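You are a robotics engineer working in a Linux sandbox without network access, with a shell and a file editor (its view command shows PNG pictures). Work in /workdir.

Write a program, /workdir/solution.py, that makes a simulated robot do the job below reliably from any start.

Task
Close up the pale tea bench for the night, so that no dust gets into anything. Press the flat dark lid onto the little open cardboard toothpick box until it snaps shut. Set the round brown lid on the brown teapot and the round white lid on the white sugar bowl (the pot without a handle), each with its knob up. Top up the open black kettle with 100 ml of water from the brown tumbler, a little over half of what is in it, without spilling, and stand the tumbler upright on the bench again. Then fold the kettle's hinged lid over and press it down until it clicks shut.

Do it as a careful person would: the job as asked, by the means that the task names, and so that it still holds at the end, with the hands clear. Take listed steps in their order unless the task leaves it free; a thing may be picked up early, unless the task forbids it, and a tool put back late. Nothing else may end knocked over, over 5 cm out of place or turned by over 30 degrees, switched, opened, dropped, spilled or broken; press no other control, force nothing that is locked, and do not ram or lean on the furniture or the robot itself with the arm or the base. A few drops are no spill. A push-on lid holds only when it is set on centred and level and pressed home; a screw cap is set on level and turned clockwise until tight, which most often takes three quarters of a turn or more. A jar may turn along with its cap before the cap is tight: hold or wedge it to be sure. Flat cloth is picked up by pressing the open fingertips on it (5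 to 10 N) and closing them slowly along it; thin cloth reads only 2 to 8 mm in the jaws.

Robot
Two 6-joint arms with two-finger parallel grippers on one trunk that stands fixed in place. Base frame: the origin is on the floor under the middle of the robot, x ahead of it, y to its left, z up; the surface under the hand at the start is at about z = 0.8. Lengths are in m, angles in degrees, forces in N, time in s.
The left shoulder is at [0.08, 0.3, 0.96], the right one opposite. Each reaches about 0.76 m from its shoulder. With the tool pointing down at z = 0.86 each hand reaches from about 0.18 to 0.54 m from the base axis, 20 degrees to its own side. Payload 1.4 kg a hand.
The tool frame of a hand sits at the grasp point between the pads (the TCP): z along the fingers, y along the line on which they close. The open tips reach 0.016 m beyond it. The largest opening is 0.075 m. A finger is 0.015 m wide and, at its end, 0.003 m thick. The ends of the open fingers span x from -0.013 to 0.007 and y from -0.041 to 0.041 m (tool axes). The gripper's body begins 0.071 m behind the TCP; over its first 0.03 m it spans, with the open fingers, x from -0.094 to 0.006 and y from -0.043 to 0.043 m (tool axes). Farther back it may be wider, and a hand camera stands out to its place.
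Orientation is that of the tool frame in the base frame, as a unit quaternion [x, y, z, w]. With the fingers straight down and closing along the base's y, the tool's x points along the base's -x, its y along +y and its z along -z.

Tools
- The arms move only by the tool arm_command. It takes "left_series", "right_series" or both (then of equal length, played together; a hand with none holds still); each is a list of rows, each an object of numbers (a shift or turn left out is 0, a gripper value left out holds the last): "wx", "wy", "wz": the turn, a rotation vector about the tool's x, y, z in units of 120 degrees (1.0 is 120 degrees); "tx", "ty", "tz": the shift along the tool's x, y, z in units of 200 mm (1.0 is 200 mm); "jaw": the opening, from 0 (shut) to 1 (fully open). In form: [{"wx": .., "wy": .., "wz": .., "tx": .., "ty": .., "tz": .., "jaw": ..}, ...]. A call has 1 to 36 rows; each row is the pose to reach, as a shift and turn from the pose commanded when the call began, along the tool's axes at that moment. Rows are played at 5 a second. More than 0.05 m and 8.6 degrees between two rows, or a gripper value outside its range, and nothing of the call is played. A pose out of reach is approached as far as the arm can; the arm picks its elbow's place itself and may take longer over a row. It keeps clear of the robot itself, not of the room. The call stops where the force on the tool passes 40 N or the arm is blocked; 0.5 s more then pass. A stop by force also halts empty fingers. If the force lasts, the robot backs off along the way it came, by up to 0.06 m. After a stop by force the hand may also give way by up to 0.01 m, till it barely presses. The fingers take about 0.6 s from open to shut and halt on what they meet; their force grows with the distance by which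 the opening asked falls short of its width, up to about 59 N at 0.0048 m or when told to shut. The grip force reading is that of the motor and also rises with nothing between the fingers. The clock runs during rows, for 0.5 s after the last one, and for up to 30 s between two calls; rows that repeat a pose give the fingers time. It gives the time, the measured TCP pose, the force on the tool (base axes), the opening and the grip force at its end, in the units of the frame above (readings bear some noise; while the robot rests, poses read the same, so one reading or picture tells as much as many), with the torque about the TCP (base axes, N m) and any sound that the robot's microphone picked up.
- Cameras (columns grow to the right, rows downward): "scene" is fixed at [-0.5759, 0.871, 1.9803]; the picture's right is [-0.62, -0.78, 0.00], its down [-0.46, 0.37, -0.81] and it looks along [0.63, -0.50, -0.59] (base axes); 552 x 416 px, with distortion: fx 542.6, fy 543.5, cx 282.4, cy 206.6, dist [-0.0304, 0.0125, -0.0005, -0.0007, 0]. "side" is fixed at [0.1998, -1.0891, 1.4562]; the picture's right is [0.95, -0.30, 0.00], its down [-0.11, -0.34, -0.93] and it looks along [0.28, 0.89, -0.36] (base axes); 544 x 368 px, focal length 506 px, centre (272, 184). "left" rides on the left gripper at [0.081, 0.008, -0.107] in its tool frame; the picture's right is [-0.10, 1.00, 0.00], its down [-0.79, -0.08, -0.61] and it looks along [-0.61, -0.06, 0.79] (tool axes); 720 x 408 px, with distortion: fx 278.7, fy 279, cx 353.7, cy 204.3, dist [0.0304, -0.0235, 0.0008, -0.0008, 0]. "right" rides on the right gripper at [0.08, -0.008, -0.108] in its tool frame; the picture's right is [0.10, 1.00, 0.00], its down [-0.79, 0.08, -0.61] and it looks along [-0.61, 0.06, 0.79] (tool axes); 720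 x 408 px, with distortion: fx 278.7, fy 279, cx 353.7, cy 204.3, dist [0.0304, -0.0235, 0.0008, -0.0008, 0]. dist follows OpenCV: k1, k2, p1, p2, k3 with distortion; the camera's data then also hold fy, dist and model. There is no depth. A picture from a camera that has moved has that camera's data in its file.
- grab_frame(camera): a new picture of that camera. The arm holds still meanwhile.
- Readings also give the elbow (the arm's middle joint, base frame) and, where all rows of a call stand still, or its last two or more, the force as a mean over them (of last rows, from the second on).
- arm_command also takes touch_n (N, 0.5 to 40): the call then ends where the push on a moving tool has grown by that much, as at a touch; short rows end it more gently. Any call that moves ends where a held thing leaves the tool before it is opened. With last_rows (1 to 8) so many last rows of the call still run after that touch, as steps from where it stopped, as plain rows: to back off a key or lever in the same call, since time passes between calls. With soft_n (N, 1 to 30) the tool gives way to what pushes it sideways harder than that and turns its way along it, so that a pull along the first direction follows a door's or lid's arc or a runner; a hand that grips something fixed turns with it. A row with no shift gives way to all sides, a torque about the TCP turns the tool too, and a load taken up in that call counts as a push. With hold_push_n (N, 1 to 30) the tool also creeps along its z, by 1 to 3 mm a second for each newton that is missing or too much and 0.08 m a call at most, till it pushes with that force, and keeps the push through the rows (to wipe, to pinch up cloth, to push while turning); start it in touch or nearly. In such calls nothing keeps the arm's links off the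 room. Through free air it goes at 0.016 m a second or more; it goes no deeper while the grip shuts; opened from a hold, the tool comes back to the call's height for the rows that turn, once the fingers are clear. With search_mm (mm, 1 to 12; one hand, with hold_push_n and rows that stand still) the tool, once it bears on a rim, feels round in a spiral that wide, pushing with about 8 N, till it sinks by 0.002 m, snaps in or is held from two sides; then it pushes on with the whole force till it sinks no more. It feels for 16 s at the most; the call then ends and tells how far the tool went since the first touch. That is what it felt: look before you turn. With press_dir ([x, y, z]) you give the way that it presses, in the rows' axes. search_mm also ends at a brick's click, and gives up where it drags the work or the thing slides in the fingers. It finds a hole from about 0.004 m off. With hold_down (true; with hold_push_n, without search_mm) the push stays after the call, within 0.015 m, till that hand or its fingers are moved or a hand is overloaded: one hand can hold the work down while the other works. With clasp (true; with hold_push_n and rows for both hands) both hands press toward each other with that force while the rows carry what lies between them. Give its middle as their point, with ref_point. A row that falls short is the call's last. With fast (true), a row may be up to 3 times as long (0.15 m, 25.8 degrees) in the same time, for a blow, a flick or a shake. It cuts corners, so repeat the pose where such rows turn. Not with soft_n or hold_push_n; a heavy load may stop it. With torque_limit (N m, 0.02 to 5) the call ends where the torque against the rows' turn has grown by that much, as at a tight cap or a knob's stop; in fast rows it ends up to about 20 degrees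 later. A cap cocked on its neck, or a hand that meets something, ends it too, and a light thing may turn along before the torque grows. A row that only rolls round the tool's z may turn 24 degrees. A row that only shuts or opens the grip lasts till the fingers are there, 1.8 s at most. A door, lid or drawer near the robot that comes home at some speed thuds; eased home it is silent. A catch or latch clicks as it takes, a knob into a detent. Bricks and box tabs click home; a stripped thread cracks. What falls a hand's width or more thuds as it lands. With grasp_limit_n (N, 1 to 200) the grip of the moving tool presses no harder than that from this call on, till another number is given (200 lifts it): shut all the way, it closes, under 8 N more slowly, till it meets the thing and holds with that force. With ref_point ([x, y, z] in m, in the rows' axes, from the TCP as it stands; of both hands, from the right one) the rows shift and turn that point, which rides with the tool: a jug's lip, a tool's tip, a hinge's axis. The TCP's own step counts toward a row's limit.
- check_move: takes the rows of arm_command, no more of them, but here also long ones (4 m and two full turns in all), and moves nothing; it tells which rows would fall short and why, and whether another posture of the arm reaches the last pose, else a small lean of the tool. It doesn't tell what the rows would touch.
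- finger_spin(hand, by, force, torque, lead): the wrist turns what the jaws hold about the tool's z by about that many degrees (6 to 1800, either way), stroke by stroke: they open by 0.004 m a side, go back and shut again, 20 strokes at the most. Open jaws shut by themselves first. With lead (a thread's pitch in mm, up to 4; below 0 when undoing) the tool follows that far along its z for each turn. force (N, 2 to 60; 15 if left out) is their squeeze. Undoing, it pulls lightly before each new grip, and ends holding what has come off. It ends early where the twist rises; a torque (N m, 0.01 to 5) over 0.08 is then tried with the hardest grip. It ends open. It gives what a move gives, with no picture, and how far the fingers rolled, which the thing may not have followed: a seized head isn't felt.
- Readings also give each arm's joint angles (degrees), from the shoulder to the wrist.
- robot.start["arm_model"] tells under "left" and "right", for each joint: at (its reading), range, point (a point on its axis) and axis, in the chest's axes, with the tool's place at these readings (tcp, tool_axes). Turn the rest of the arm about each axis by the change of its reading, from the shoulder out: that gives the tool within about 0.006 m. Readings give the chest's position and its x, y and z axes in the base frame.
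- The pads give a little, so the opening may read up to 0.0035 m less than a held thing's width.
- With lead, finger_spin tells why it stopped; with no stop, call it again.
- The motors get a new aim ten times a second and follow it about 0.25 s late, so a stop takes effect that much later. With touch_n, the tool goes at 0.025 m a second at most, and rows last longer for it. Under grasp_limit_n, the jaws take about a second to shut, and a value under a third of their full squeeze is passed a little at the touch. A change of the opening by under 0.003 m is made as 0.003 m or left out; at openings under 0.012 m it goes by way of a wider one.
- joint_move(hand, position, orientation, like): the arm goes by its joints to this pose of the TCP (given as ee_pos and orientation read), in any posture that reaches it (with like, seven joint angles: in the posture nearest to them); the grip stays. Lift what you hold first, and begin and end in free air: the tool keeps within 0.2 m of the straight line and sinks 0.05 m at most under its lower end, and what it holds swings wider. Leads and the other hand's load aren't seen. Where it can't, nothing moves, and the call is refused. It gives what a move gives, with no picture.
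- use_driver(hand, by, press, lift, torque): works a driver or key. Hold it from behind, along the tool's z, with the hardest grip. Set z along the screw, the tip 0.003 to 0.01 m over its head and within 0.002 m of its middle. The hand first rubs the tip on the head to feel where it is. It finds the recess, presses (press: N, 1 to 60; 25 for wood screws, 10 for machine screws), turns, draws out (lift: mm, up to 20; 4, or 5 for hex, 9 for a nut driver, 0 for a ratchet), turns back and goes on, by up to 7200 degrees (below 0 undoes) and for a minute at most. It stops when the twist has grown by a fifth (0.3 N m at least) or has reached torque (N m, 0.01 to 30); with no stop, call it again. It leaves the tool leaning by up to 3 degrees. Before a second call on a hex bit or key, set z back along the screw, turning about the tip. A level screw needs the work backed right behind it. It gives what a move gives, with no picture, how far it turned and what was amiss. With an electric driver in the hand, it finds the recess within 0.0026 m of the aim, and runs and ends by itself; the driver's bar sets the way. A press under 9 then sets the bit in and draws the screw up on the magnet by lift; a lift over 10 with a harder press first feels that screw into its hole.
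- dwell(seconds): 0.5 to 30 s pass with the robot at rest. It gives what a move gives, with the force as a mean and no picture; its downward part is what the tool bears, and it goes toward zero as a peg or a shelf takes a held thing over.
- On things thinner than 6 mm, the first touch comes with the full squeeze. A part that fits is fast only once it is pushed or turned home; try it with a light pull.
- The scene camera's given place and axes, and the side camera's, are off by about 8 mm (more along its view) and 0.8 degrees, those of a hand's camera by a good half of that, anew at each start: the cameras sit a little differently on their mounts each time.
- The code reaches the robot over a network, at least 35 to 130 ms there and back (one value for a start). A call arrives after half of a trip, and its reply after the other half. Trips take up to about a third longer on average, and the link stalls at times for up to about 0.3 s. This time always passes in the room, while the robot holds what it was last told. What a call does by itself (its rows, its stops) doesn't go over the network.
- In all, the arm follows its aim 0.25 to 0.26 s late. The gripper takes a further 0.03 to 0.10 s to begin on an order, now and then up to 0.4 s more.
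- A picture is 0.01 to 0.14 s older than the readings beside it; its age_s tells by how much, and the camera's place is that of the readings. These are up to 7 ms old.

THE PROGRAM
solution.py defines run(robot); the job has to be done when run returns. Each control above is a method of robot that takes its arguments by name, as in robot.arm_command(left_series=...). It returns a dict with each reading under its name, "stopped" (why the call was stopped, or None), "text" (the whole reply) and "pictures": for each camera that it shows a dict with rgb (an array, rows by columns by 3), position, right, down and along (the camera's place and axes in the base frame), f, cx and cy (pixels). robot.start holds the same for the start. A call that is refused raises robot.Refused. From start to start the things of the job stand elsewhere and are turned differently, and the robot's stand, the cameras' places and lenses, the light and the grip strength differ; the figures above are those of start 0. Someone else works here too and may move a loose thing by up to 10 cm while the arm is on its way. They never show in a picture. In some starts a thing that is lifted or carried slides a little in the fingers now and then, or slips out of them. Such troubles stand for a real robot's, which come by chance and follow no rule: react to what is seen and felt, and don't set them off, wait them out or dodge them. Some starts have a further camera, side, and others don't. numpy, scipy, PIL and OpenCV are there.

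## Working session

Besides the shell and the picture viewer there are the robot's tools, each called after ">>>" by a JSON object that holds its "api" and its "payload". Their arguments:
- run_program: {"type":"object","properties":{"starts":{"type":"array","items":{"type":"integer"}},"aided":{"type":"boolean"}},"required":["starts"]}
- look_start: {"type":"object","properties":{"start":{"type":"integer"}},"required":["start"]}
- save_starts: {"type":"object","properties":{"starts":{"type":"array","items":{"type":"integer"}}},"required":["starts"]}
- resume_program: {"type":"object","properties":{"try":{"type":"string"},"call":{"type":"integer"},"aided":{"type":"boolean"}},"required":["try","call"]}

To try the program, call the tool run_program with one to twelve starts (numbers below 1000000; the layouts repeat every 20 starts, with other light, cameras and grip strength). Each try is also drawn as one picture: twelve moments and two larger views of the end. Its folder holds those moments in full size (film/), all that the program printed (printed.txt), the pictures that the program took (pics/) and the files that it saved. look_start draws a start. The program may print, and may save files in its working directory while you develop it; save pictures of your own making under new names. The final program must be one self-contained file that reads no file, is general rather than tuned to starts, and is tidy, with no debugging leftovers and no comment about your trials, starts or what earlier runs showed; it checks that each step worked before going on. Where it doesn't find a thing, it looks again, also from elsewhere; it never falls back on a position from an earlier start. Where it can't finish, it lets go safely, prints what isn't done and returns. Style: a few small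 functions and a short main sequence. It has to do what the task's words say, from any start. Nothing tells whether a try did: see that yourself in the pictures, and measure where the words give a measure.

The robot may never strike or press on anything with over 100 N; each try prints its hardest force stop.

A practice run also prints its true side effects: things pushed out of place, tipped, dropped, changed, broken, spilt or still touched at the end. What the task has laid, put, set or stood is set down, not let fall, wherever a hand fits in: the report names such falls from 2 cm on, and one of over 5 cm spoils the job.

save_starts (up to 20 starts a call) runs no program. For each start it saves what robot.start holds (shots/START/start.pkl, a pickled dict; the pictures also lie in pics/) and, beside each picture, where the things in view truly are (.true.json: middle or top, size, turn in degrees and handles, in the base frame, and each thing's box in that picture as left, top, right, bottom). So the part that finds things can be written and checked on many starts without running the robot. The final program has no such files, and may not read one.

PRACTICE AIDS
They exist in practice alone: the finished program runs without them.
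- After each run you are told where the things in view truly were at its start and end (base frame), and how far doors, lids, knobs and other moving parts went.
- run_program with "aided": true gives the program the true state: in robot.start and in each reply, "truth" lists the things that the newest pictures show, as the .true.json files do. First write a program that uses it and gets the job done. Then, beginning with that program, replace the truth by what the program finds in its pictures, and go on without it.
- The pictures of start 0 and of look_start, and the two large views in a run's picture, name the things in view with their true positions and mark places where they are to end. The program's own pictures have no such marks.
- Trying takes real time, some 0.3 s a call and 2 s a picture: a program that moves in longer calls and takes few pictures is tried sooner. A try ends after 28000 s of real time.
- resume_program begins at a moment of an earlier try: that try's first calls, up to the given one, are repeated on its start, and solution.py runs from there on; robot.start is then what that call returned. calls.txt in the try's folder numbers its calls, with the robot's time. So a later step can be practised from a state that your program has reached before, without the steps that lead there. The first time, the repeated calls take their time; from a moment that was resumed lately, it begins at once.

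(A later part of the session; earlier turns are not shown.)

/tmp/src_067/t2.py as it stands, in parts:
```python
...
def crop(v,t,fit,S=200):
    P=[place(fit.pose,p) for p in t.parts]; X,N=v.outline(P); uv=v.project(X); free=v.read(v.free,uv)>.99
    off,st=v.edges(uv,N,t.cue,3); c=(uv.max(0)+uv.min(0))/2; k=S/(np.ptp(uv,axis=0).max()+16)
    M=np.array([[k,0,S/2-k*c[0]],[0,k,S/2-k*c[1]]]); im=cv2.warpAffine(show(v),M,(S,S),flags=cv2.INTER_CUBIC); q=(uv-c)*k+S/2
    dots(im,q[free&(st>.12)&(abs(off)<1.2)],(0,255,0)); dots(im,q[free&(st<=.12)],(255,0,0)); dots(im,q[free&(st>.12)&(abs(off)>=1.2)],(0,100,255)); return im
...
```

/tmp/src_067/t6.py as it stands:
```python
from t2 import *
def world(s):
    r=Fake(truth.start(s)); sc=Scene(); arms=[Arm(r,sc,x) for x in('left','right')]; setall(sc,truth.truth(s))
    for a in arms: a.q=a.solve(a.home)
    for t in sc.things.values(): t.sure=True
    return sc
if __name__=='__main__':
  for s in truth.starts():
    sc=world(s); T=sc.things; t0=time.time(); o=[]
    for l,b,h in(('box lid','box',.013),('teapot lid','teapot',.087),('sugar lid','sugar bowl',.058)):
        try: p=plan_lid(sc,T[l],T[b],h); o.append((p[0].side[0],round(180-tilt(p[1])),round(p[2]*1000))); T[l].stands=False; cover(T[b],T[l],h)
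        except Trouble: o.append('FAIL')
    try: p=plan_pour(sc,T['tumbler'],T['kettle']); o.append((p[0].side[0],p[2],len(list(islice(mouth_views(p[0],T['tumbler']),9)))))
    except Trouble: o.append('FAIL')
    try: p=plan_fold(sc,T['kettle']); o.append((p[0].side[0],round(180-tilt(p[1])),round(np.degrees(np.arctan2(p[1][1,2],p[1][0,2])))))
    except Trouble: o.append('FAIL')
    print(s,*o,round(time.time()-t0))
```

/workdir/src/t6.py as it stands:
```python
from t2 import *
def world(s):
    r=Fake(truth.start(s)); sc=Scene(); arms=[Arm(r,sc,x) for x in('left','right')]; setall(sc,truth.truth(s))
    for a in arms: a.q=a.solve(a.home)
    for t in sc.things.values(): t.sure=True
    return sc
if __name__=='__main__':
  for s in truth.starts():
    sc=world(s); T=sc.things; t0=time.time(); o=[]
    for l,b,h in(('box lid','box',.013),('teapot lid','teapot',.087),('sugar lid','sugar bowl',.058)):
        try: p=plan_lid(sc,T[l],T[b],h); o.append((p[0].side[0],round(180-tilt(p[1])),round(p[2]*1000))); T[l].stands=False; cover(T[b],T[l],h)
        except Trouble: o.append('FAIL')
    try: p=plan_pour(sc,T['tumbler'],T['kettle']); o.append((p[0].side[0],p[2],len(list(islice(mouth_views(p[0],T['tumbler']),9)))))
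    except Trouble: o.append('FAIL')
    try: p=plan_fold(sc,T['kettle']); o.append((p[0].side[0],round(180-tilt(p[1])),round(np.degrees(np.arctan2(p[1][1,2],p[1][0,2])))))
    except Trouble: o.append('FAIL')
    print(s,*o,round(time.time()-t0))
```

View /workdir/runs/071_start116/film.png

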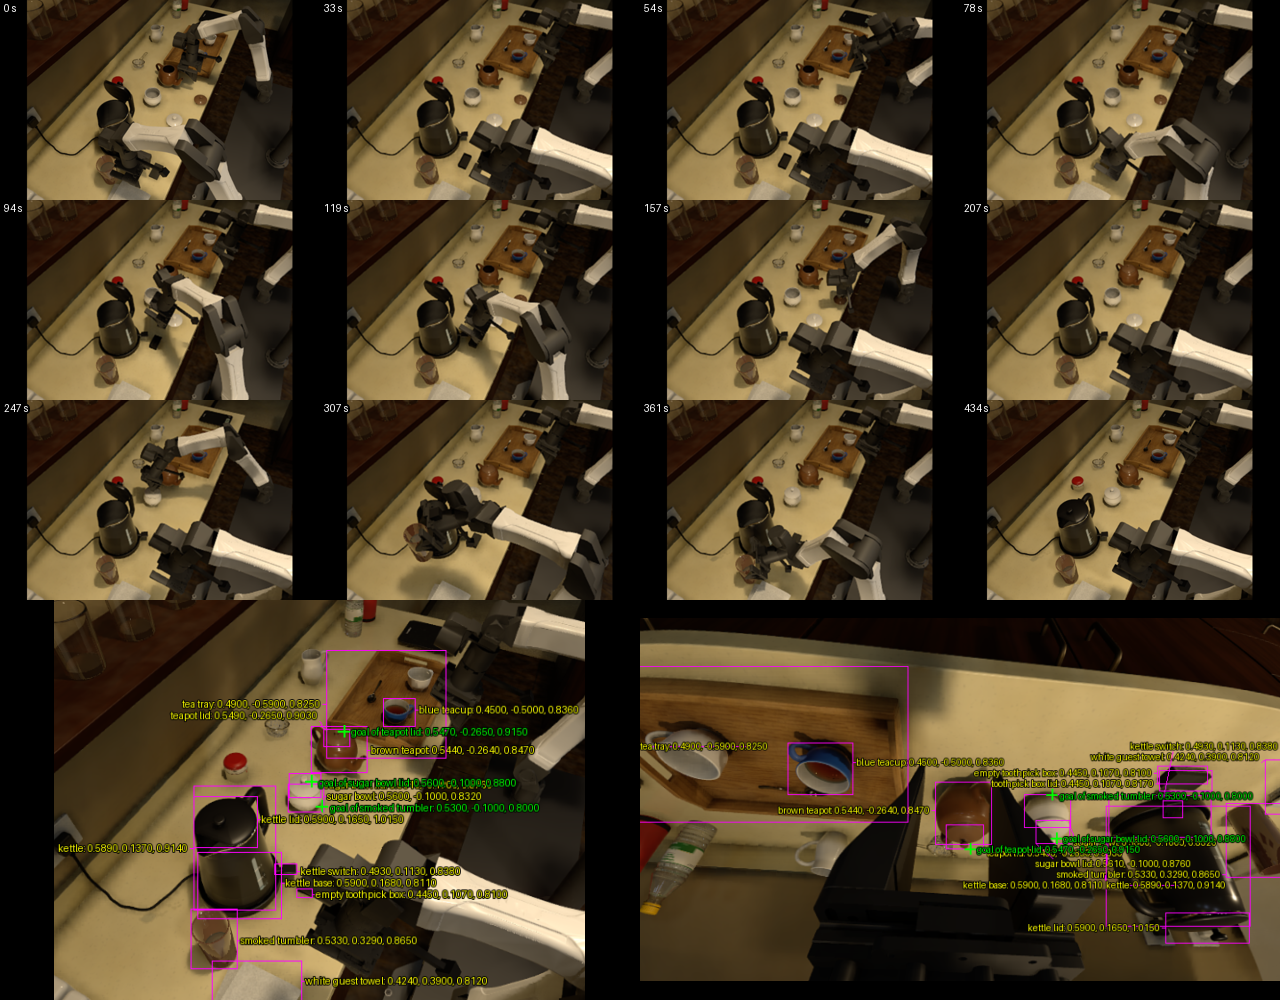

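```bash
cd /workdir; cmp solution.py keep/solution_071.py && echo same; wc solution.py; cat /tmp/mc.txt 2>/dev/null | tail -20; pgrep -af t99.py; grep -nE "open\(|pickle|imread|np\.load|truth|imwrite|\.save\(" solution.py; python3 -m py_compile solution.py && echo compiles
```

```text
same
 1377  8433 67349 solution.py
tumbler 5 at [652.8 289.3] from [580. 280.] rel kettle [-171.3   12.8] gap 55 NOVIEW
tumbler 0.9736842105263158 38
compiles
```

```bash
cd /workdir; for d in runs/071_start*; do echo "== $d"; cat $d/printed.txt | tail -8; done; grep -nE "#" solution.py | head -80
```

```text
== runs/071_start105
Poured 98 ml into the kettle.
The tea bench is closed up.
== runs/071_start106
Poured 91 ml into the kettle.
The tea bench is closed up.
== runs/071_start107
Poured 99 ml into the kettle.
The tea bench is closed up.
== runs/071_start108
Poured 98 ml into the kettle.
The tea bench is closed up.
== runs/071_start109
Trouble: the teapot lid isn't where it was
Poured 101 ml into the kettle.
The tea bench is closed up.
== runs/071_start110
Poured 97 ml into the kettle.
The tea bench is closed up.
== runs/071_start111
Poured 100 ml into the kettle.
The tea bench is closed up.
== runs/071_start112
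Poured 102 ml into the kettle.
The tea bench is closed up.
== runs/071_start113
Trouble: the teapot lid isn't where it was
Poured 96 ml into the kettle.
The tea bench is closed up.
== runs/071_start114
Poured 92 ml into the kettle.
The tea bench is closed up.
== runs/071_start115
Poured 92 ml into the kettle.
The tea bench is closed up.
== runs/071_start116
Poured 101 ml into the kettle.
The tea bench is closed up.
19:GIVE = 1 / np.array([80, 80, 80, 25, 10, 10])  # radians that each joint yields per N m
20:FRICTION = np.radians([0.2, 0.6, 0.4, 0.3, 0.3, 0.25])  # how far each joint trails its command
21:LASH = np.radians(0.15)  # how far the first joint trails its motor
29:# ---------------------------------------------------------------- geometry
76:PLAY = spread(1.5, 0.4)  # what joint offsets don't explain of a hand's error
77:SEAT = spread(0.3, 0.3)  # how far a standing thing may differ from its model
84:# ---------------------------------------------------------------- shapes: convex parts, given in mm
131:SHAPES = {  # name: colour cue, roughness of the model in mm, degrees after which it looks the same (0: round), parts
147:DETAILS = {  # what is still seen of a thing from close by
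153:DROP = block(np.linspace(-900, 900, 61), np.linspace(-1175, -275, 31), [0])  # beyond the bench's front edge, in the kettle's frame
154:CLUTTER = {  # the teapot's handle and spout; the kettle's switch, and the towel, warmer and tray that stand beside it
160:# ---------------------------------------------------------------- pictures
325:# ---------------------------------------------------------------- what is known of the bench
335:        self.wanted = 0.86 if self.rough < 1 else 0.7  # how well its outline must fit to find it,
336:        self.kept = 0.45 if name == "sugar lid" else 0.62  # how well to keep it in sight,
337:        self.glimpse = 0.3 if name == "tumbler" else 0.4  # and how much of it must show for that
338:        self.faintest = 0.46 if self.period == 180 else 0  # the box and its lid are darker than any shade
507:# ---------------------------------------------------------------- the arms
509:DETOURS = [(0.04, 0), (0.08, 0.03), (0.04, 0.08), (0.12, 0), (0.12, 0.08), (0.08, 0.15), (0.16, 0.15), (0.1, 0.25)]  # up, back
604:            if "out of reach" in reply["text"]:  # the robot has cut the command short: it is set anew, to where the tool is
768:# ---------------------------------------------------------------- finding, picking up and setting down
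966:# ---------------------------------------------------------------- the loose lids
1045:    arm.held[1, 3] = 0  # the closing fingers have centred it
1118:                 (-1.8, -1.8, 3)]) / 1000  # away from the arm's foot, toward the other arm, and the height that counts as seated
1137:# ---------------------------------------------------------------- pouring
1285:# ---------------------------------------------------------------- the kettle's lid
1319:# ---------------------------------------------------------------- the job
```

```bash
kill 16752; cd /workdir; ls runs | grep -E "start(1|21|41|61|81|101)$"; for d in $(ls -d runs/* | grep -E "start(1|21|41|61|81|101)$"); do echo "== $d"; ls $d; tail -3 $d/printed.txt 2>/dev/null; done; echo; ls runs/071_start116 runs/071_start116/film; ls runs/071_start116/pics | head -30; head -30 runs/071_start116/calls.txt | cut -c1-160
```

```text
runs/071_start116:
calls.txt
film
film.png
pics
printed.txt
solution.py

runs/071_start116/film:
00_0s.png
01_33s.png
02_54s.png
03_78s.png
04_94s.png
05_119s.png
06_157s.png
07_207s.png
08_247s.png
09_307s.png
10_361s.png
11_434s.png
000_left.json
000_left.png
000_right.json
000_right.png
000_scene.json
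000_scene.png
000_side.json
000_side.png
003_left.json
003_left.png
009_right.json
009_right.png
014_left.json
014_left.png
019_right.json
019_right.png
024_left.json
024_left.png
028_right.json
028_right.png
031_left.json
031_left.png
033_left.json
033_left.png
037_right.json
037_right.png
045_left.json
045_left.png
049_left.json
049_left.png
1 1.5 s arm_command
2 3.8 s arm_command
3 3.9 s grab_frame
4 5.0 s dwell
5 5.9 s arm_command
6 7.2 s arm_command
7 9.4 s arm_command
8 9.5 s grab_frame
9 10.6 s dwell
10 11.5 s arm_command
11 14.9 s arm_command
12 15.0 s grab_frame
13 16.1 s dwell
14 23.3 s arm_command
15 26.6 s arm_command
16 26.7 s grab_frame
17 27.8 s dwell
18 32.7 s arm_command
19 35.5 s arm_command
20 35.6 s grab_frame
21 36.7 s dwell
22 40.8 s arm_command
23 40.9 s grab_frame
24 42.0 s dwell
25 44.5 s arm_command
26 44.6 s grab_frame
27 45.7 s dwell
28 45.9 s grab_frame
29 47.0 s dwell
30 49.4 s arm_command
```

View /workdir/runs/071_start116/film.png

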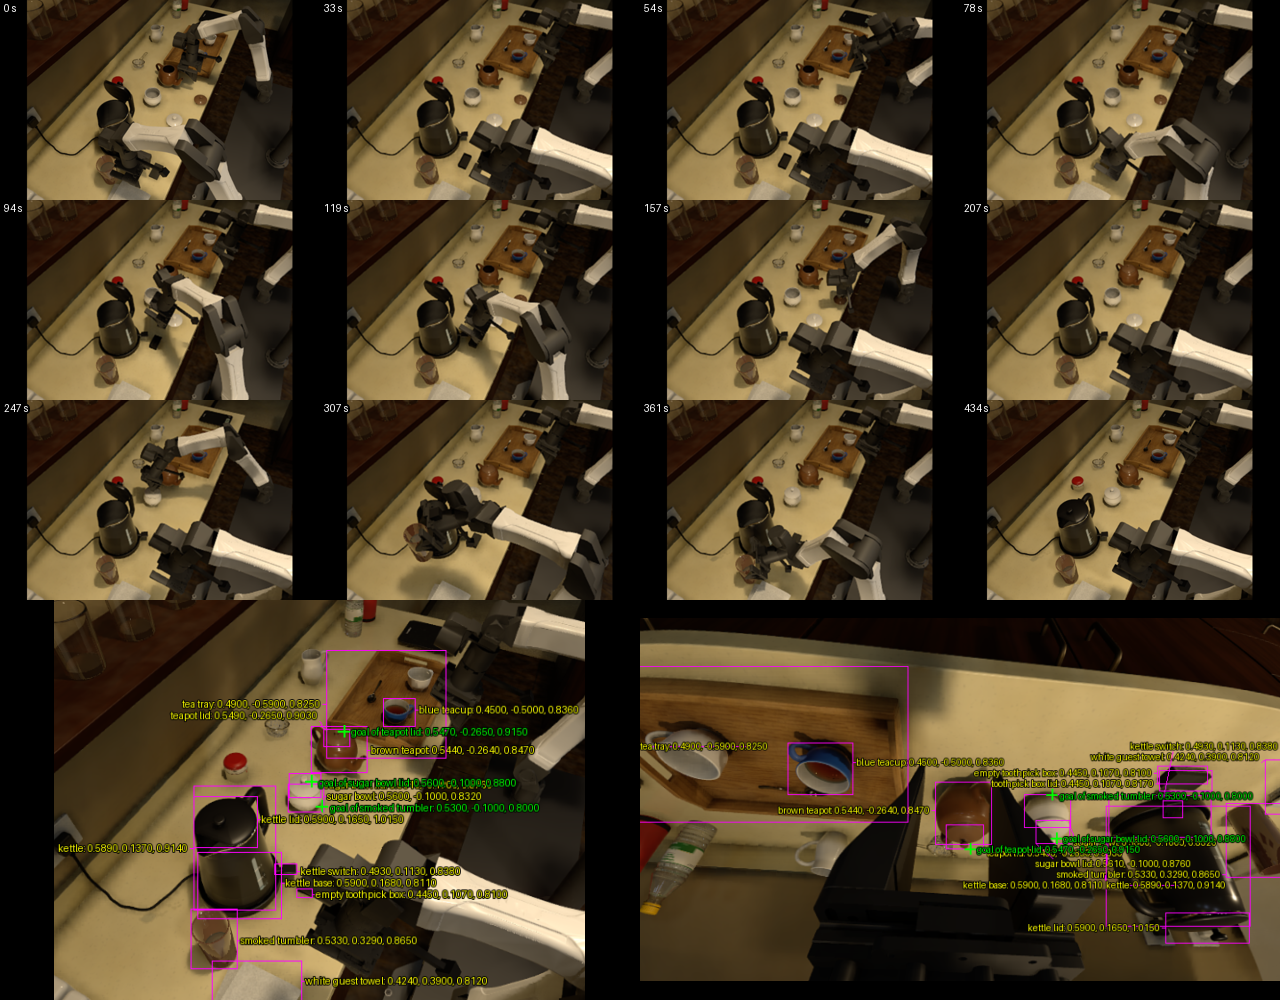

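```bash
cd /workdir; python3 - <<'E'
from PIL import Image, ImageDraw
import glob
fs=sorted(glob.glob('runs/071_start116/film/*.png'))
pick=[0,1,2,3,4,5,6,11]
W,H=480,400
out=Image.new('RGB',(W*4,H*2))
for k,i in enumerate(pick):
    im=Image.open(fs[i]).convert('RGB'); w,h=im.size
    c=im.crop((int(w*.27),int(h*.5),int(w*.72),int(h*1.0))).resize((W,H),Image.LANCZOS)
    c=c.point(lambda v:int(255*(v/255)**0.7))
    ImageDraw.Draw(c).text((5,5),fs[i].split('/')[-1],fill='white')
    out.paste(c,((k%4)*W,(k//4)*H))
out.save('/tmp/box116.png')
E
sed -n 30,110p runs/071_start116/calls.txt | tr '\n' ';' | cut -c1-2200; echo; ls runs/071_start116/pics | grep png | head -30 | tr '\n' ' '
```

```text
30 49.4 s arm_command;31 49.5 s grab_frame;32 50.6 s dwell;33 54.0 s arm_command;34 57.2 s arm_command;35 60.5 s arm_command;36 63.4 s arm_command;37 63.5 s grab_frame;38 64.6 s dwell;39 66.2 s arm_command;40 66.3 s grab_frame;41 67.4 s dwell;42 69.0 s arm_command;43 70.2 s arm_command;44 71.3 s arm_command;45 72.6 s arm_command;46 73.8 s arm_command;47 75.0 s arm_command;48 76.2 s arm_command;49 77.6 s arm_command;50 79.6 s arm_command;51 80.8 s arm_command;52 82.0 s arm_command;53 82.2 s grab_frame;54 83.3 s dwell;55 86.3 s arm_command;56 86.4 s grab_frame;57 87.5 s dwell;58 88.1 s grab_frame;59 89.2 s dwell;60 93.2 s arm_command;61 93.3 s grab_frame;62 94.4 s dwell;63 94.7 s grab_frame;64 95.8 s dwell;65 100.4 s arm_command;66 101.6 s arm_command;67 102.9 s arm_command;68 104.1 s arm_command;69 105.3 s arm_command;70 106.5 s arm_command;71 108.6 s arm_command;72 111.0 s arm_command;73 112.2 s arm_command;74 113.4 s arm_command;75 114.8 s arm_command;76 116.2 s arm_command;77 117.8 s arm_command;78 119.4 s arm_command;79 123.5 s arm_command;80 139.8 s arm_command;81 144.3 s arm_command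;82 145.6 s arm_command;83 145.7 s grab_frame;84 146.8 s dwell;85 148.3 s arm_command;86 148.4 s grab_frame;87 149.5 s dwell;88 151.1 s arm_command;89 152.5 s arm_command;90 155.3 s arm_command;91 156.5 s arm_command;92 157.9 s arm_command;93 158.5 s grab_frame;94 159.6 s dwell;95 164.5 s arm_command;96 165.8 s arm_command;97 167.0 s arm_command;98 167.1 s grab_frame;99 168.2 s dwell;100 168.4 s grab_frame;101 169.5 s dwell;102 171.7 s arm_command;103 172.9 s arm_command;104 173.9 s arm_command;105 175.1 s arm_command;106 176.1 s arm_command;107 176.9 s arm_command;108 177.8 s arm_command;109 178.6 s arm_command;110 179.4 s arm_command;

000_left.png 000_right.png 000_scene.png 000_side.png 003_left.png 009_right.png 014_left.png 019_right.png 024_left.png 028_right.png 031_left.png 033_left.png 037_right.png 045_left.png 049_left.png 064_left.png 068_left.png 070_left.png 074_left.png 077_left.png 102_right.png 106_right.png 114_right.png 120_right.png 122_right.png 137_right.png 145_right.png 150_right.png 159_right.png 164_right.png 
```

View /tmp/box116.png

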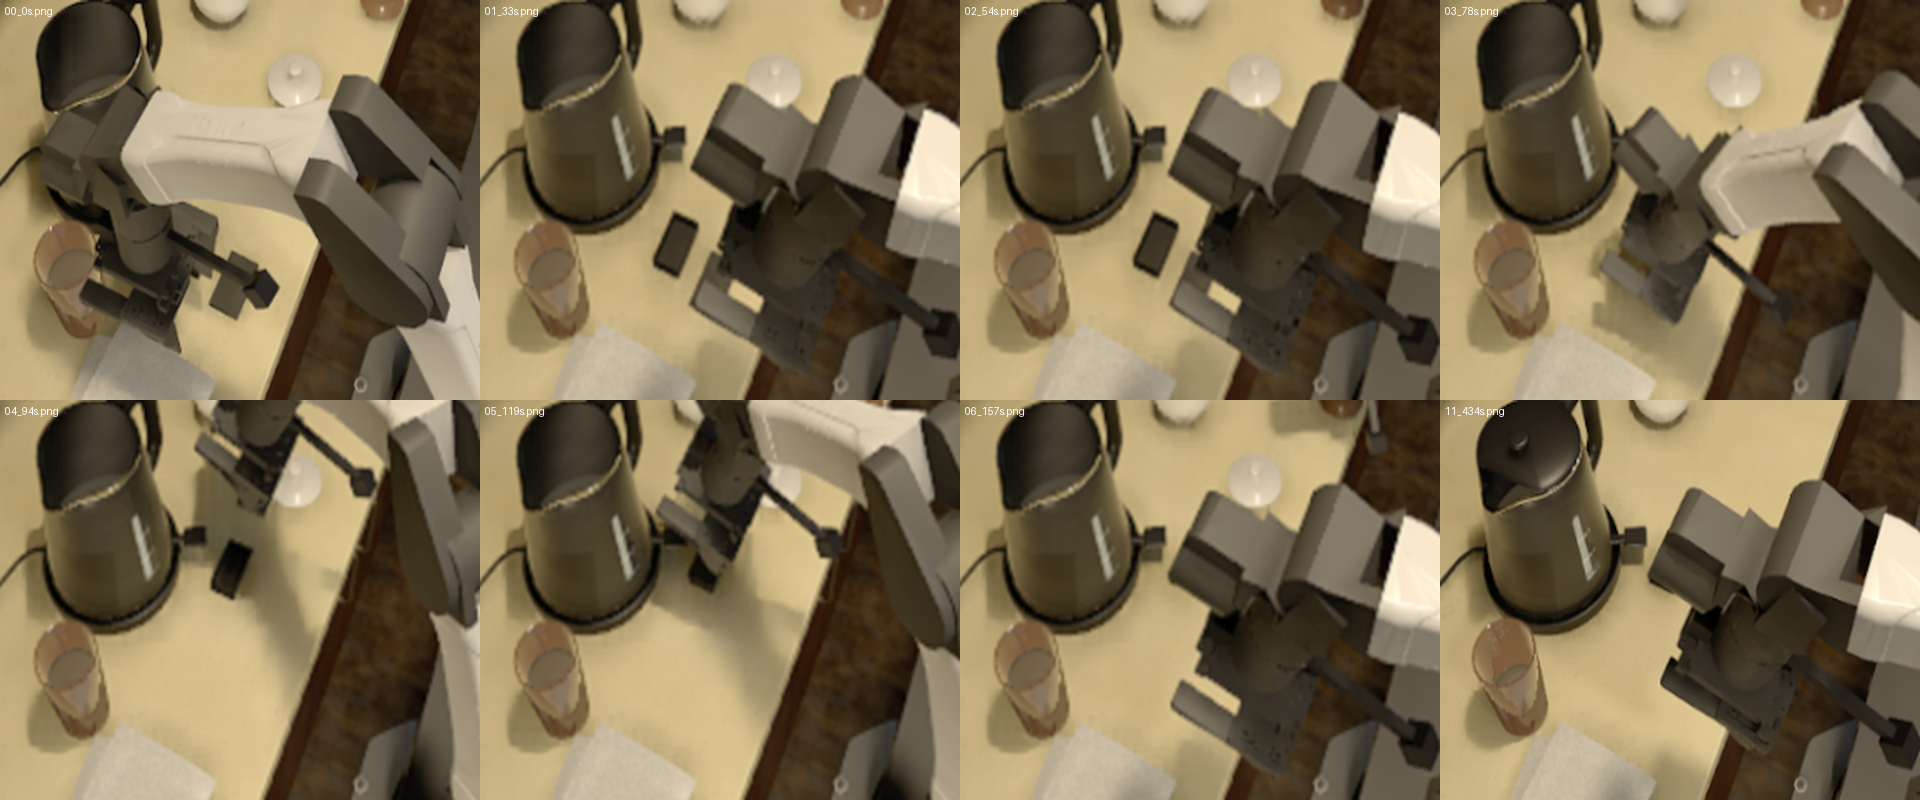

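>>> {"api": "run_program", "payload": {"starts": [121]}}

```text
start 121: the simulator could not run this start; take another
```

```bash
cd /workdir; python3 - <<'E'
from PIL import Image, ImageDraw
names=['000_left','003_left','014_left','024_left','031_left','033_left','045_left','049_left','064_left','068_left','070_left','074_left']
W,H=600,340
out=Image.new('RGB',(W*3,H*4))
for k,n in enumerate(names):
    c=Image.open(f'runs/071_start116/pics/{n}.png').convert('RGB').resize((W,H),Image.LANCZOS).point(lambda v:int(255*(v/255)**0.75))
    ImageDraw.Draw(c).text((5,5),n,fill='white')
    out.paste(c,((k%3)*W,(k//3)*H))
out.save('/tmp/box116b.png')
E
```

```text
(no output)
```

View /tmp/box116b.png

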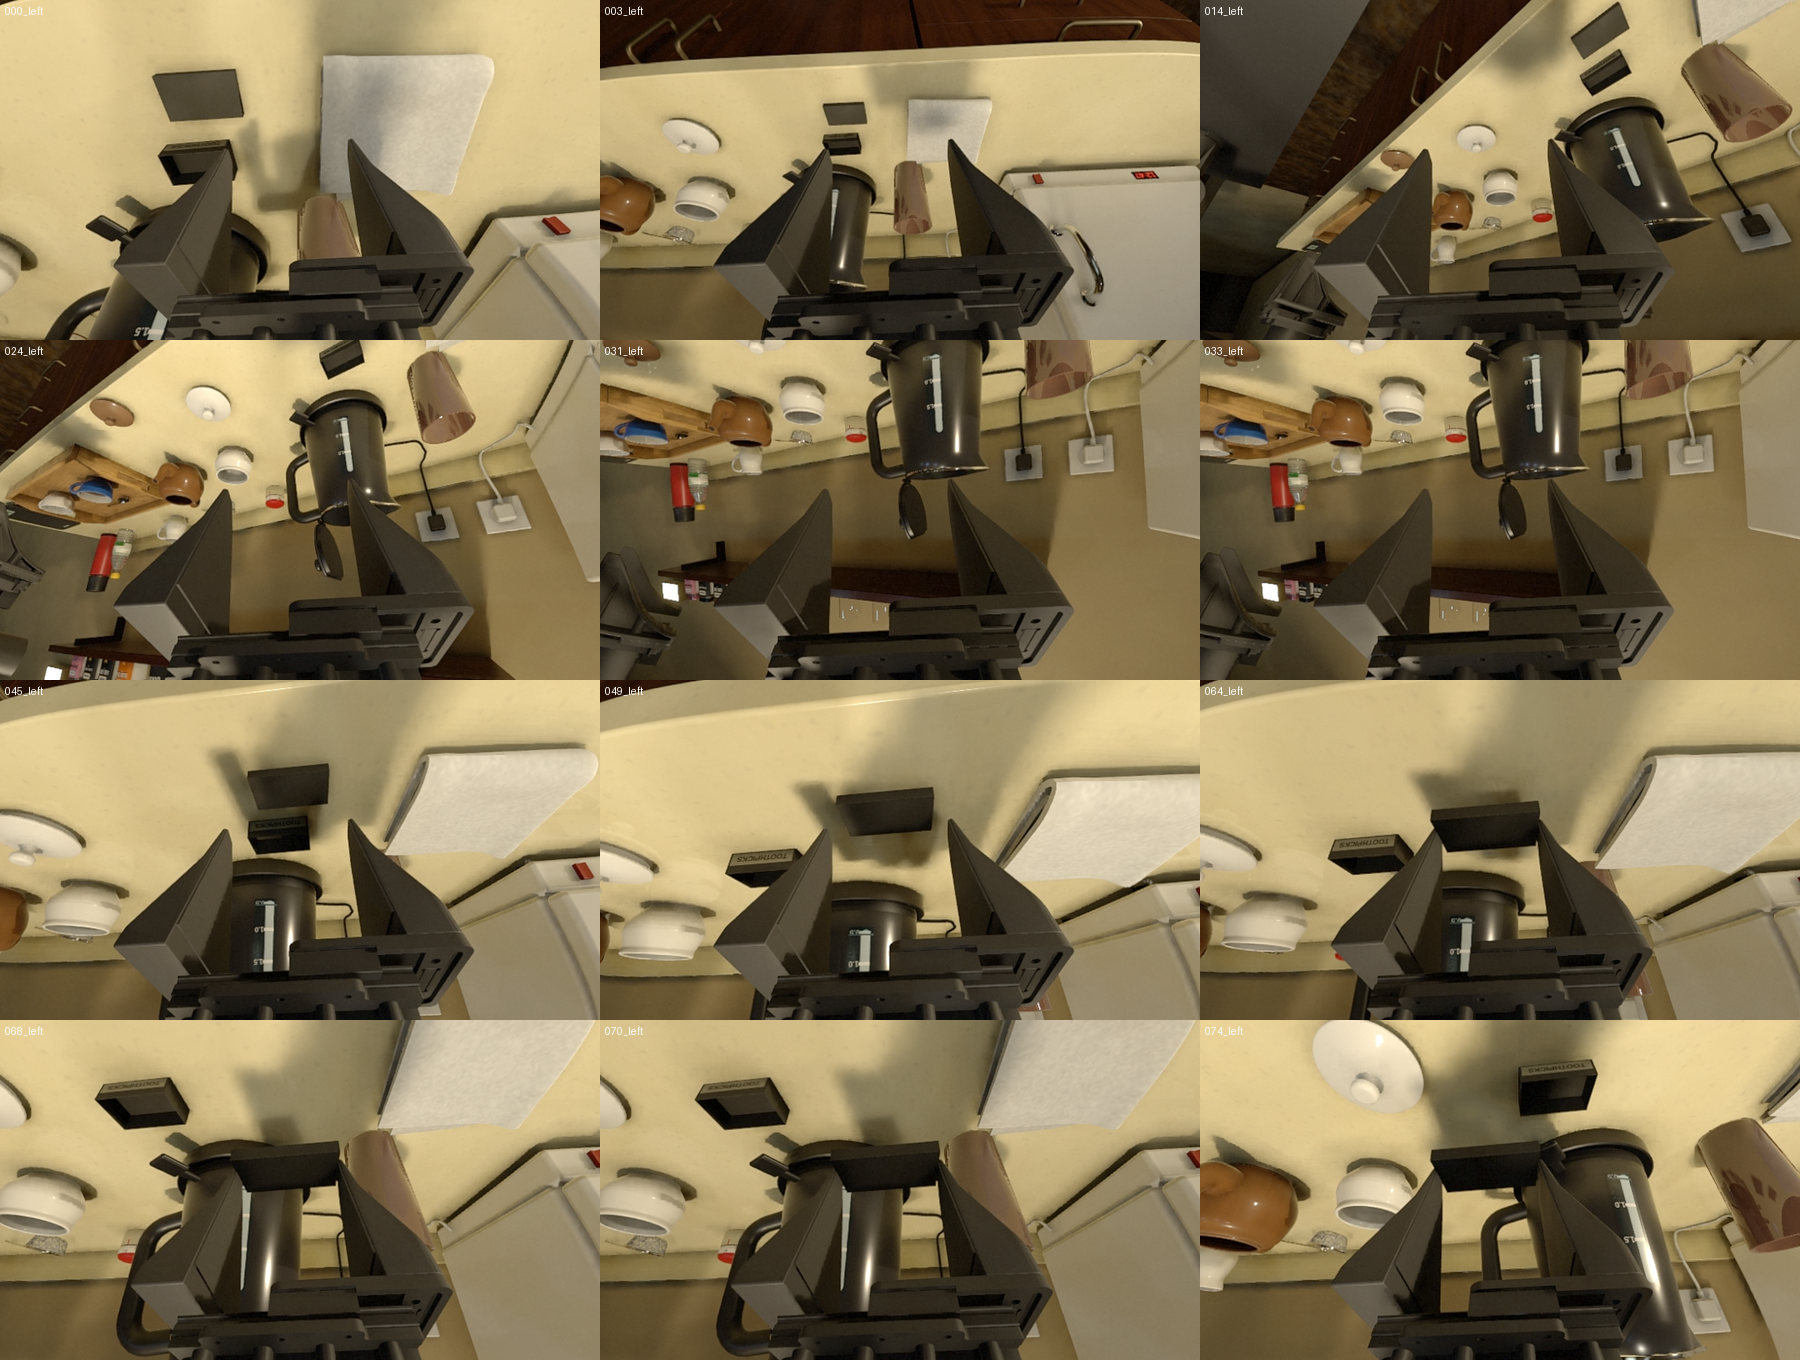

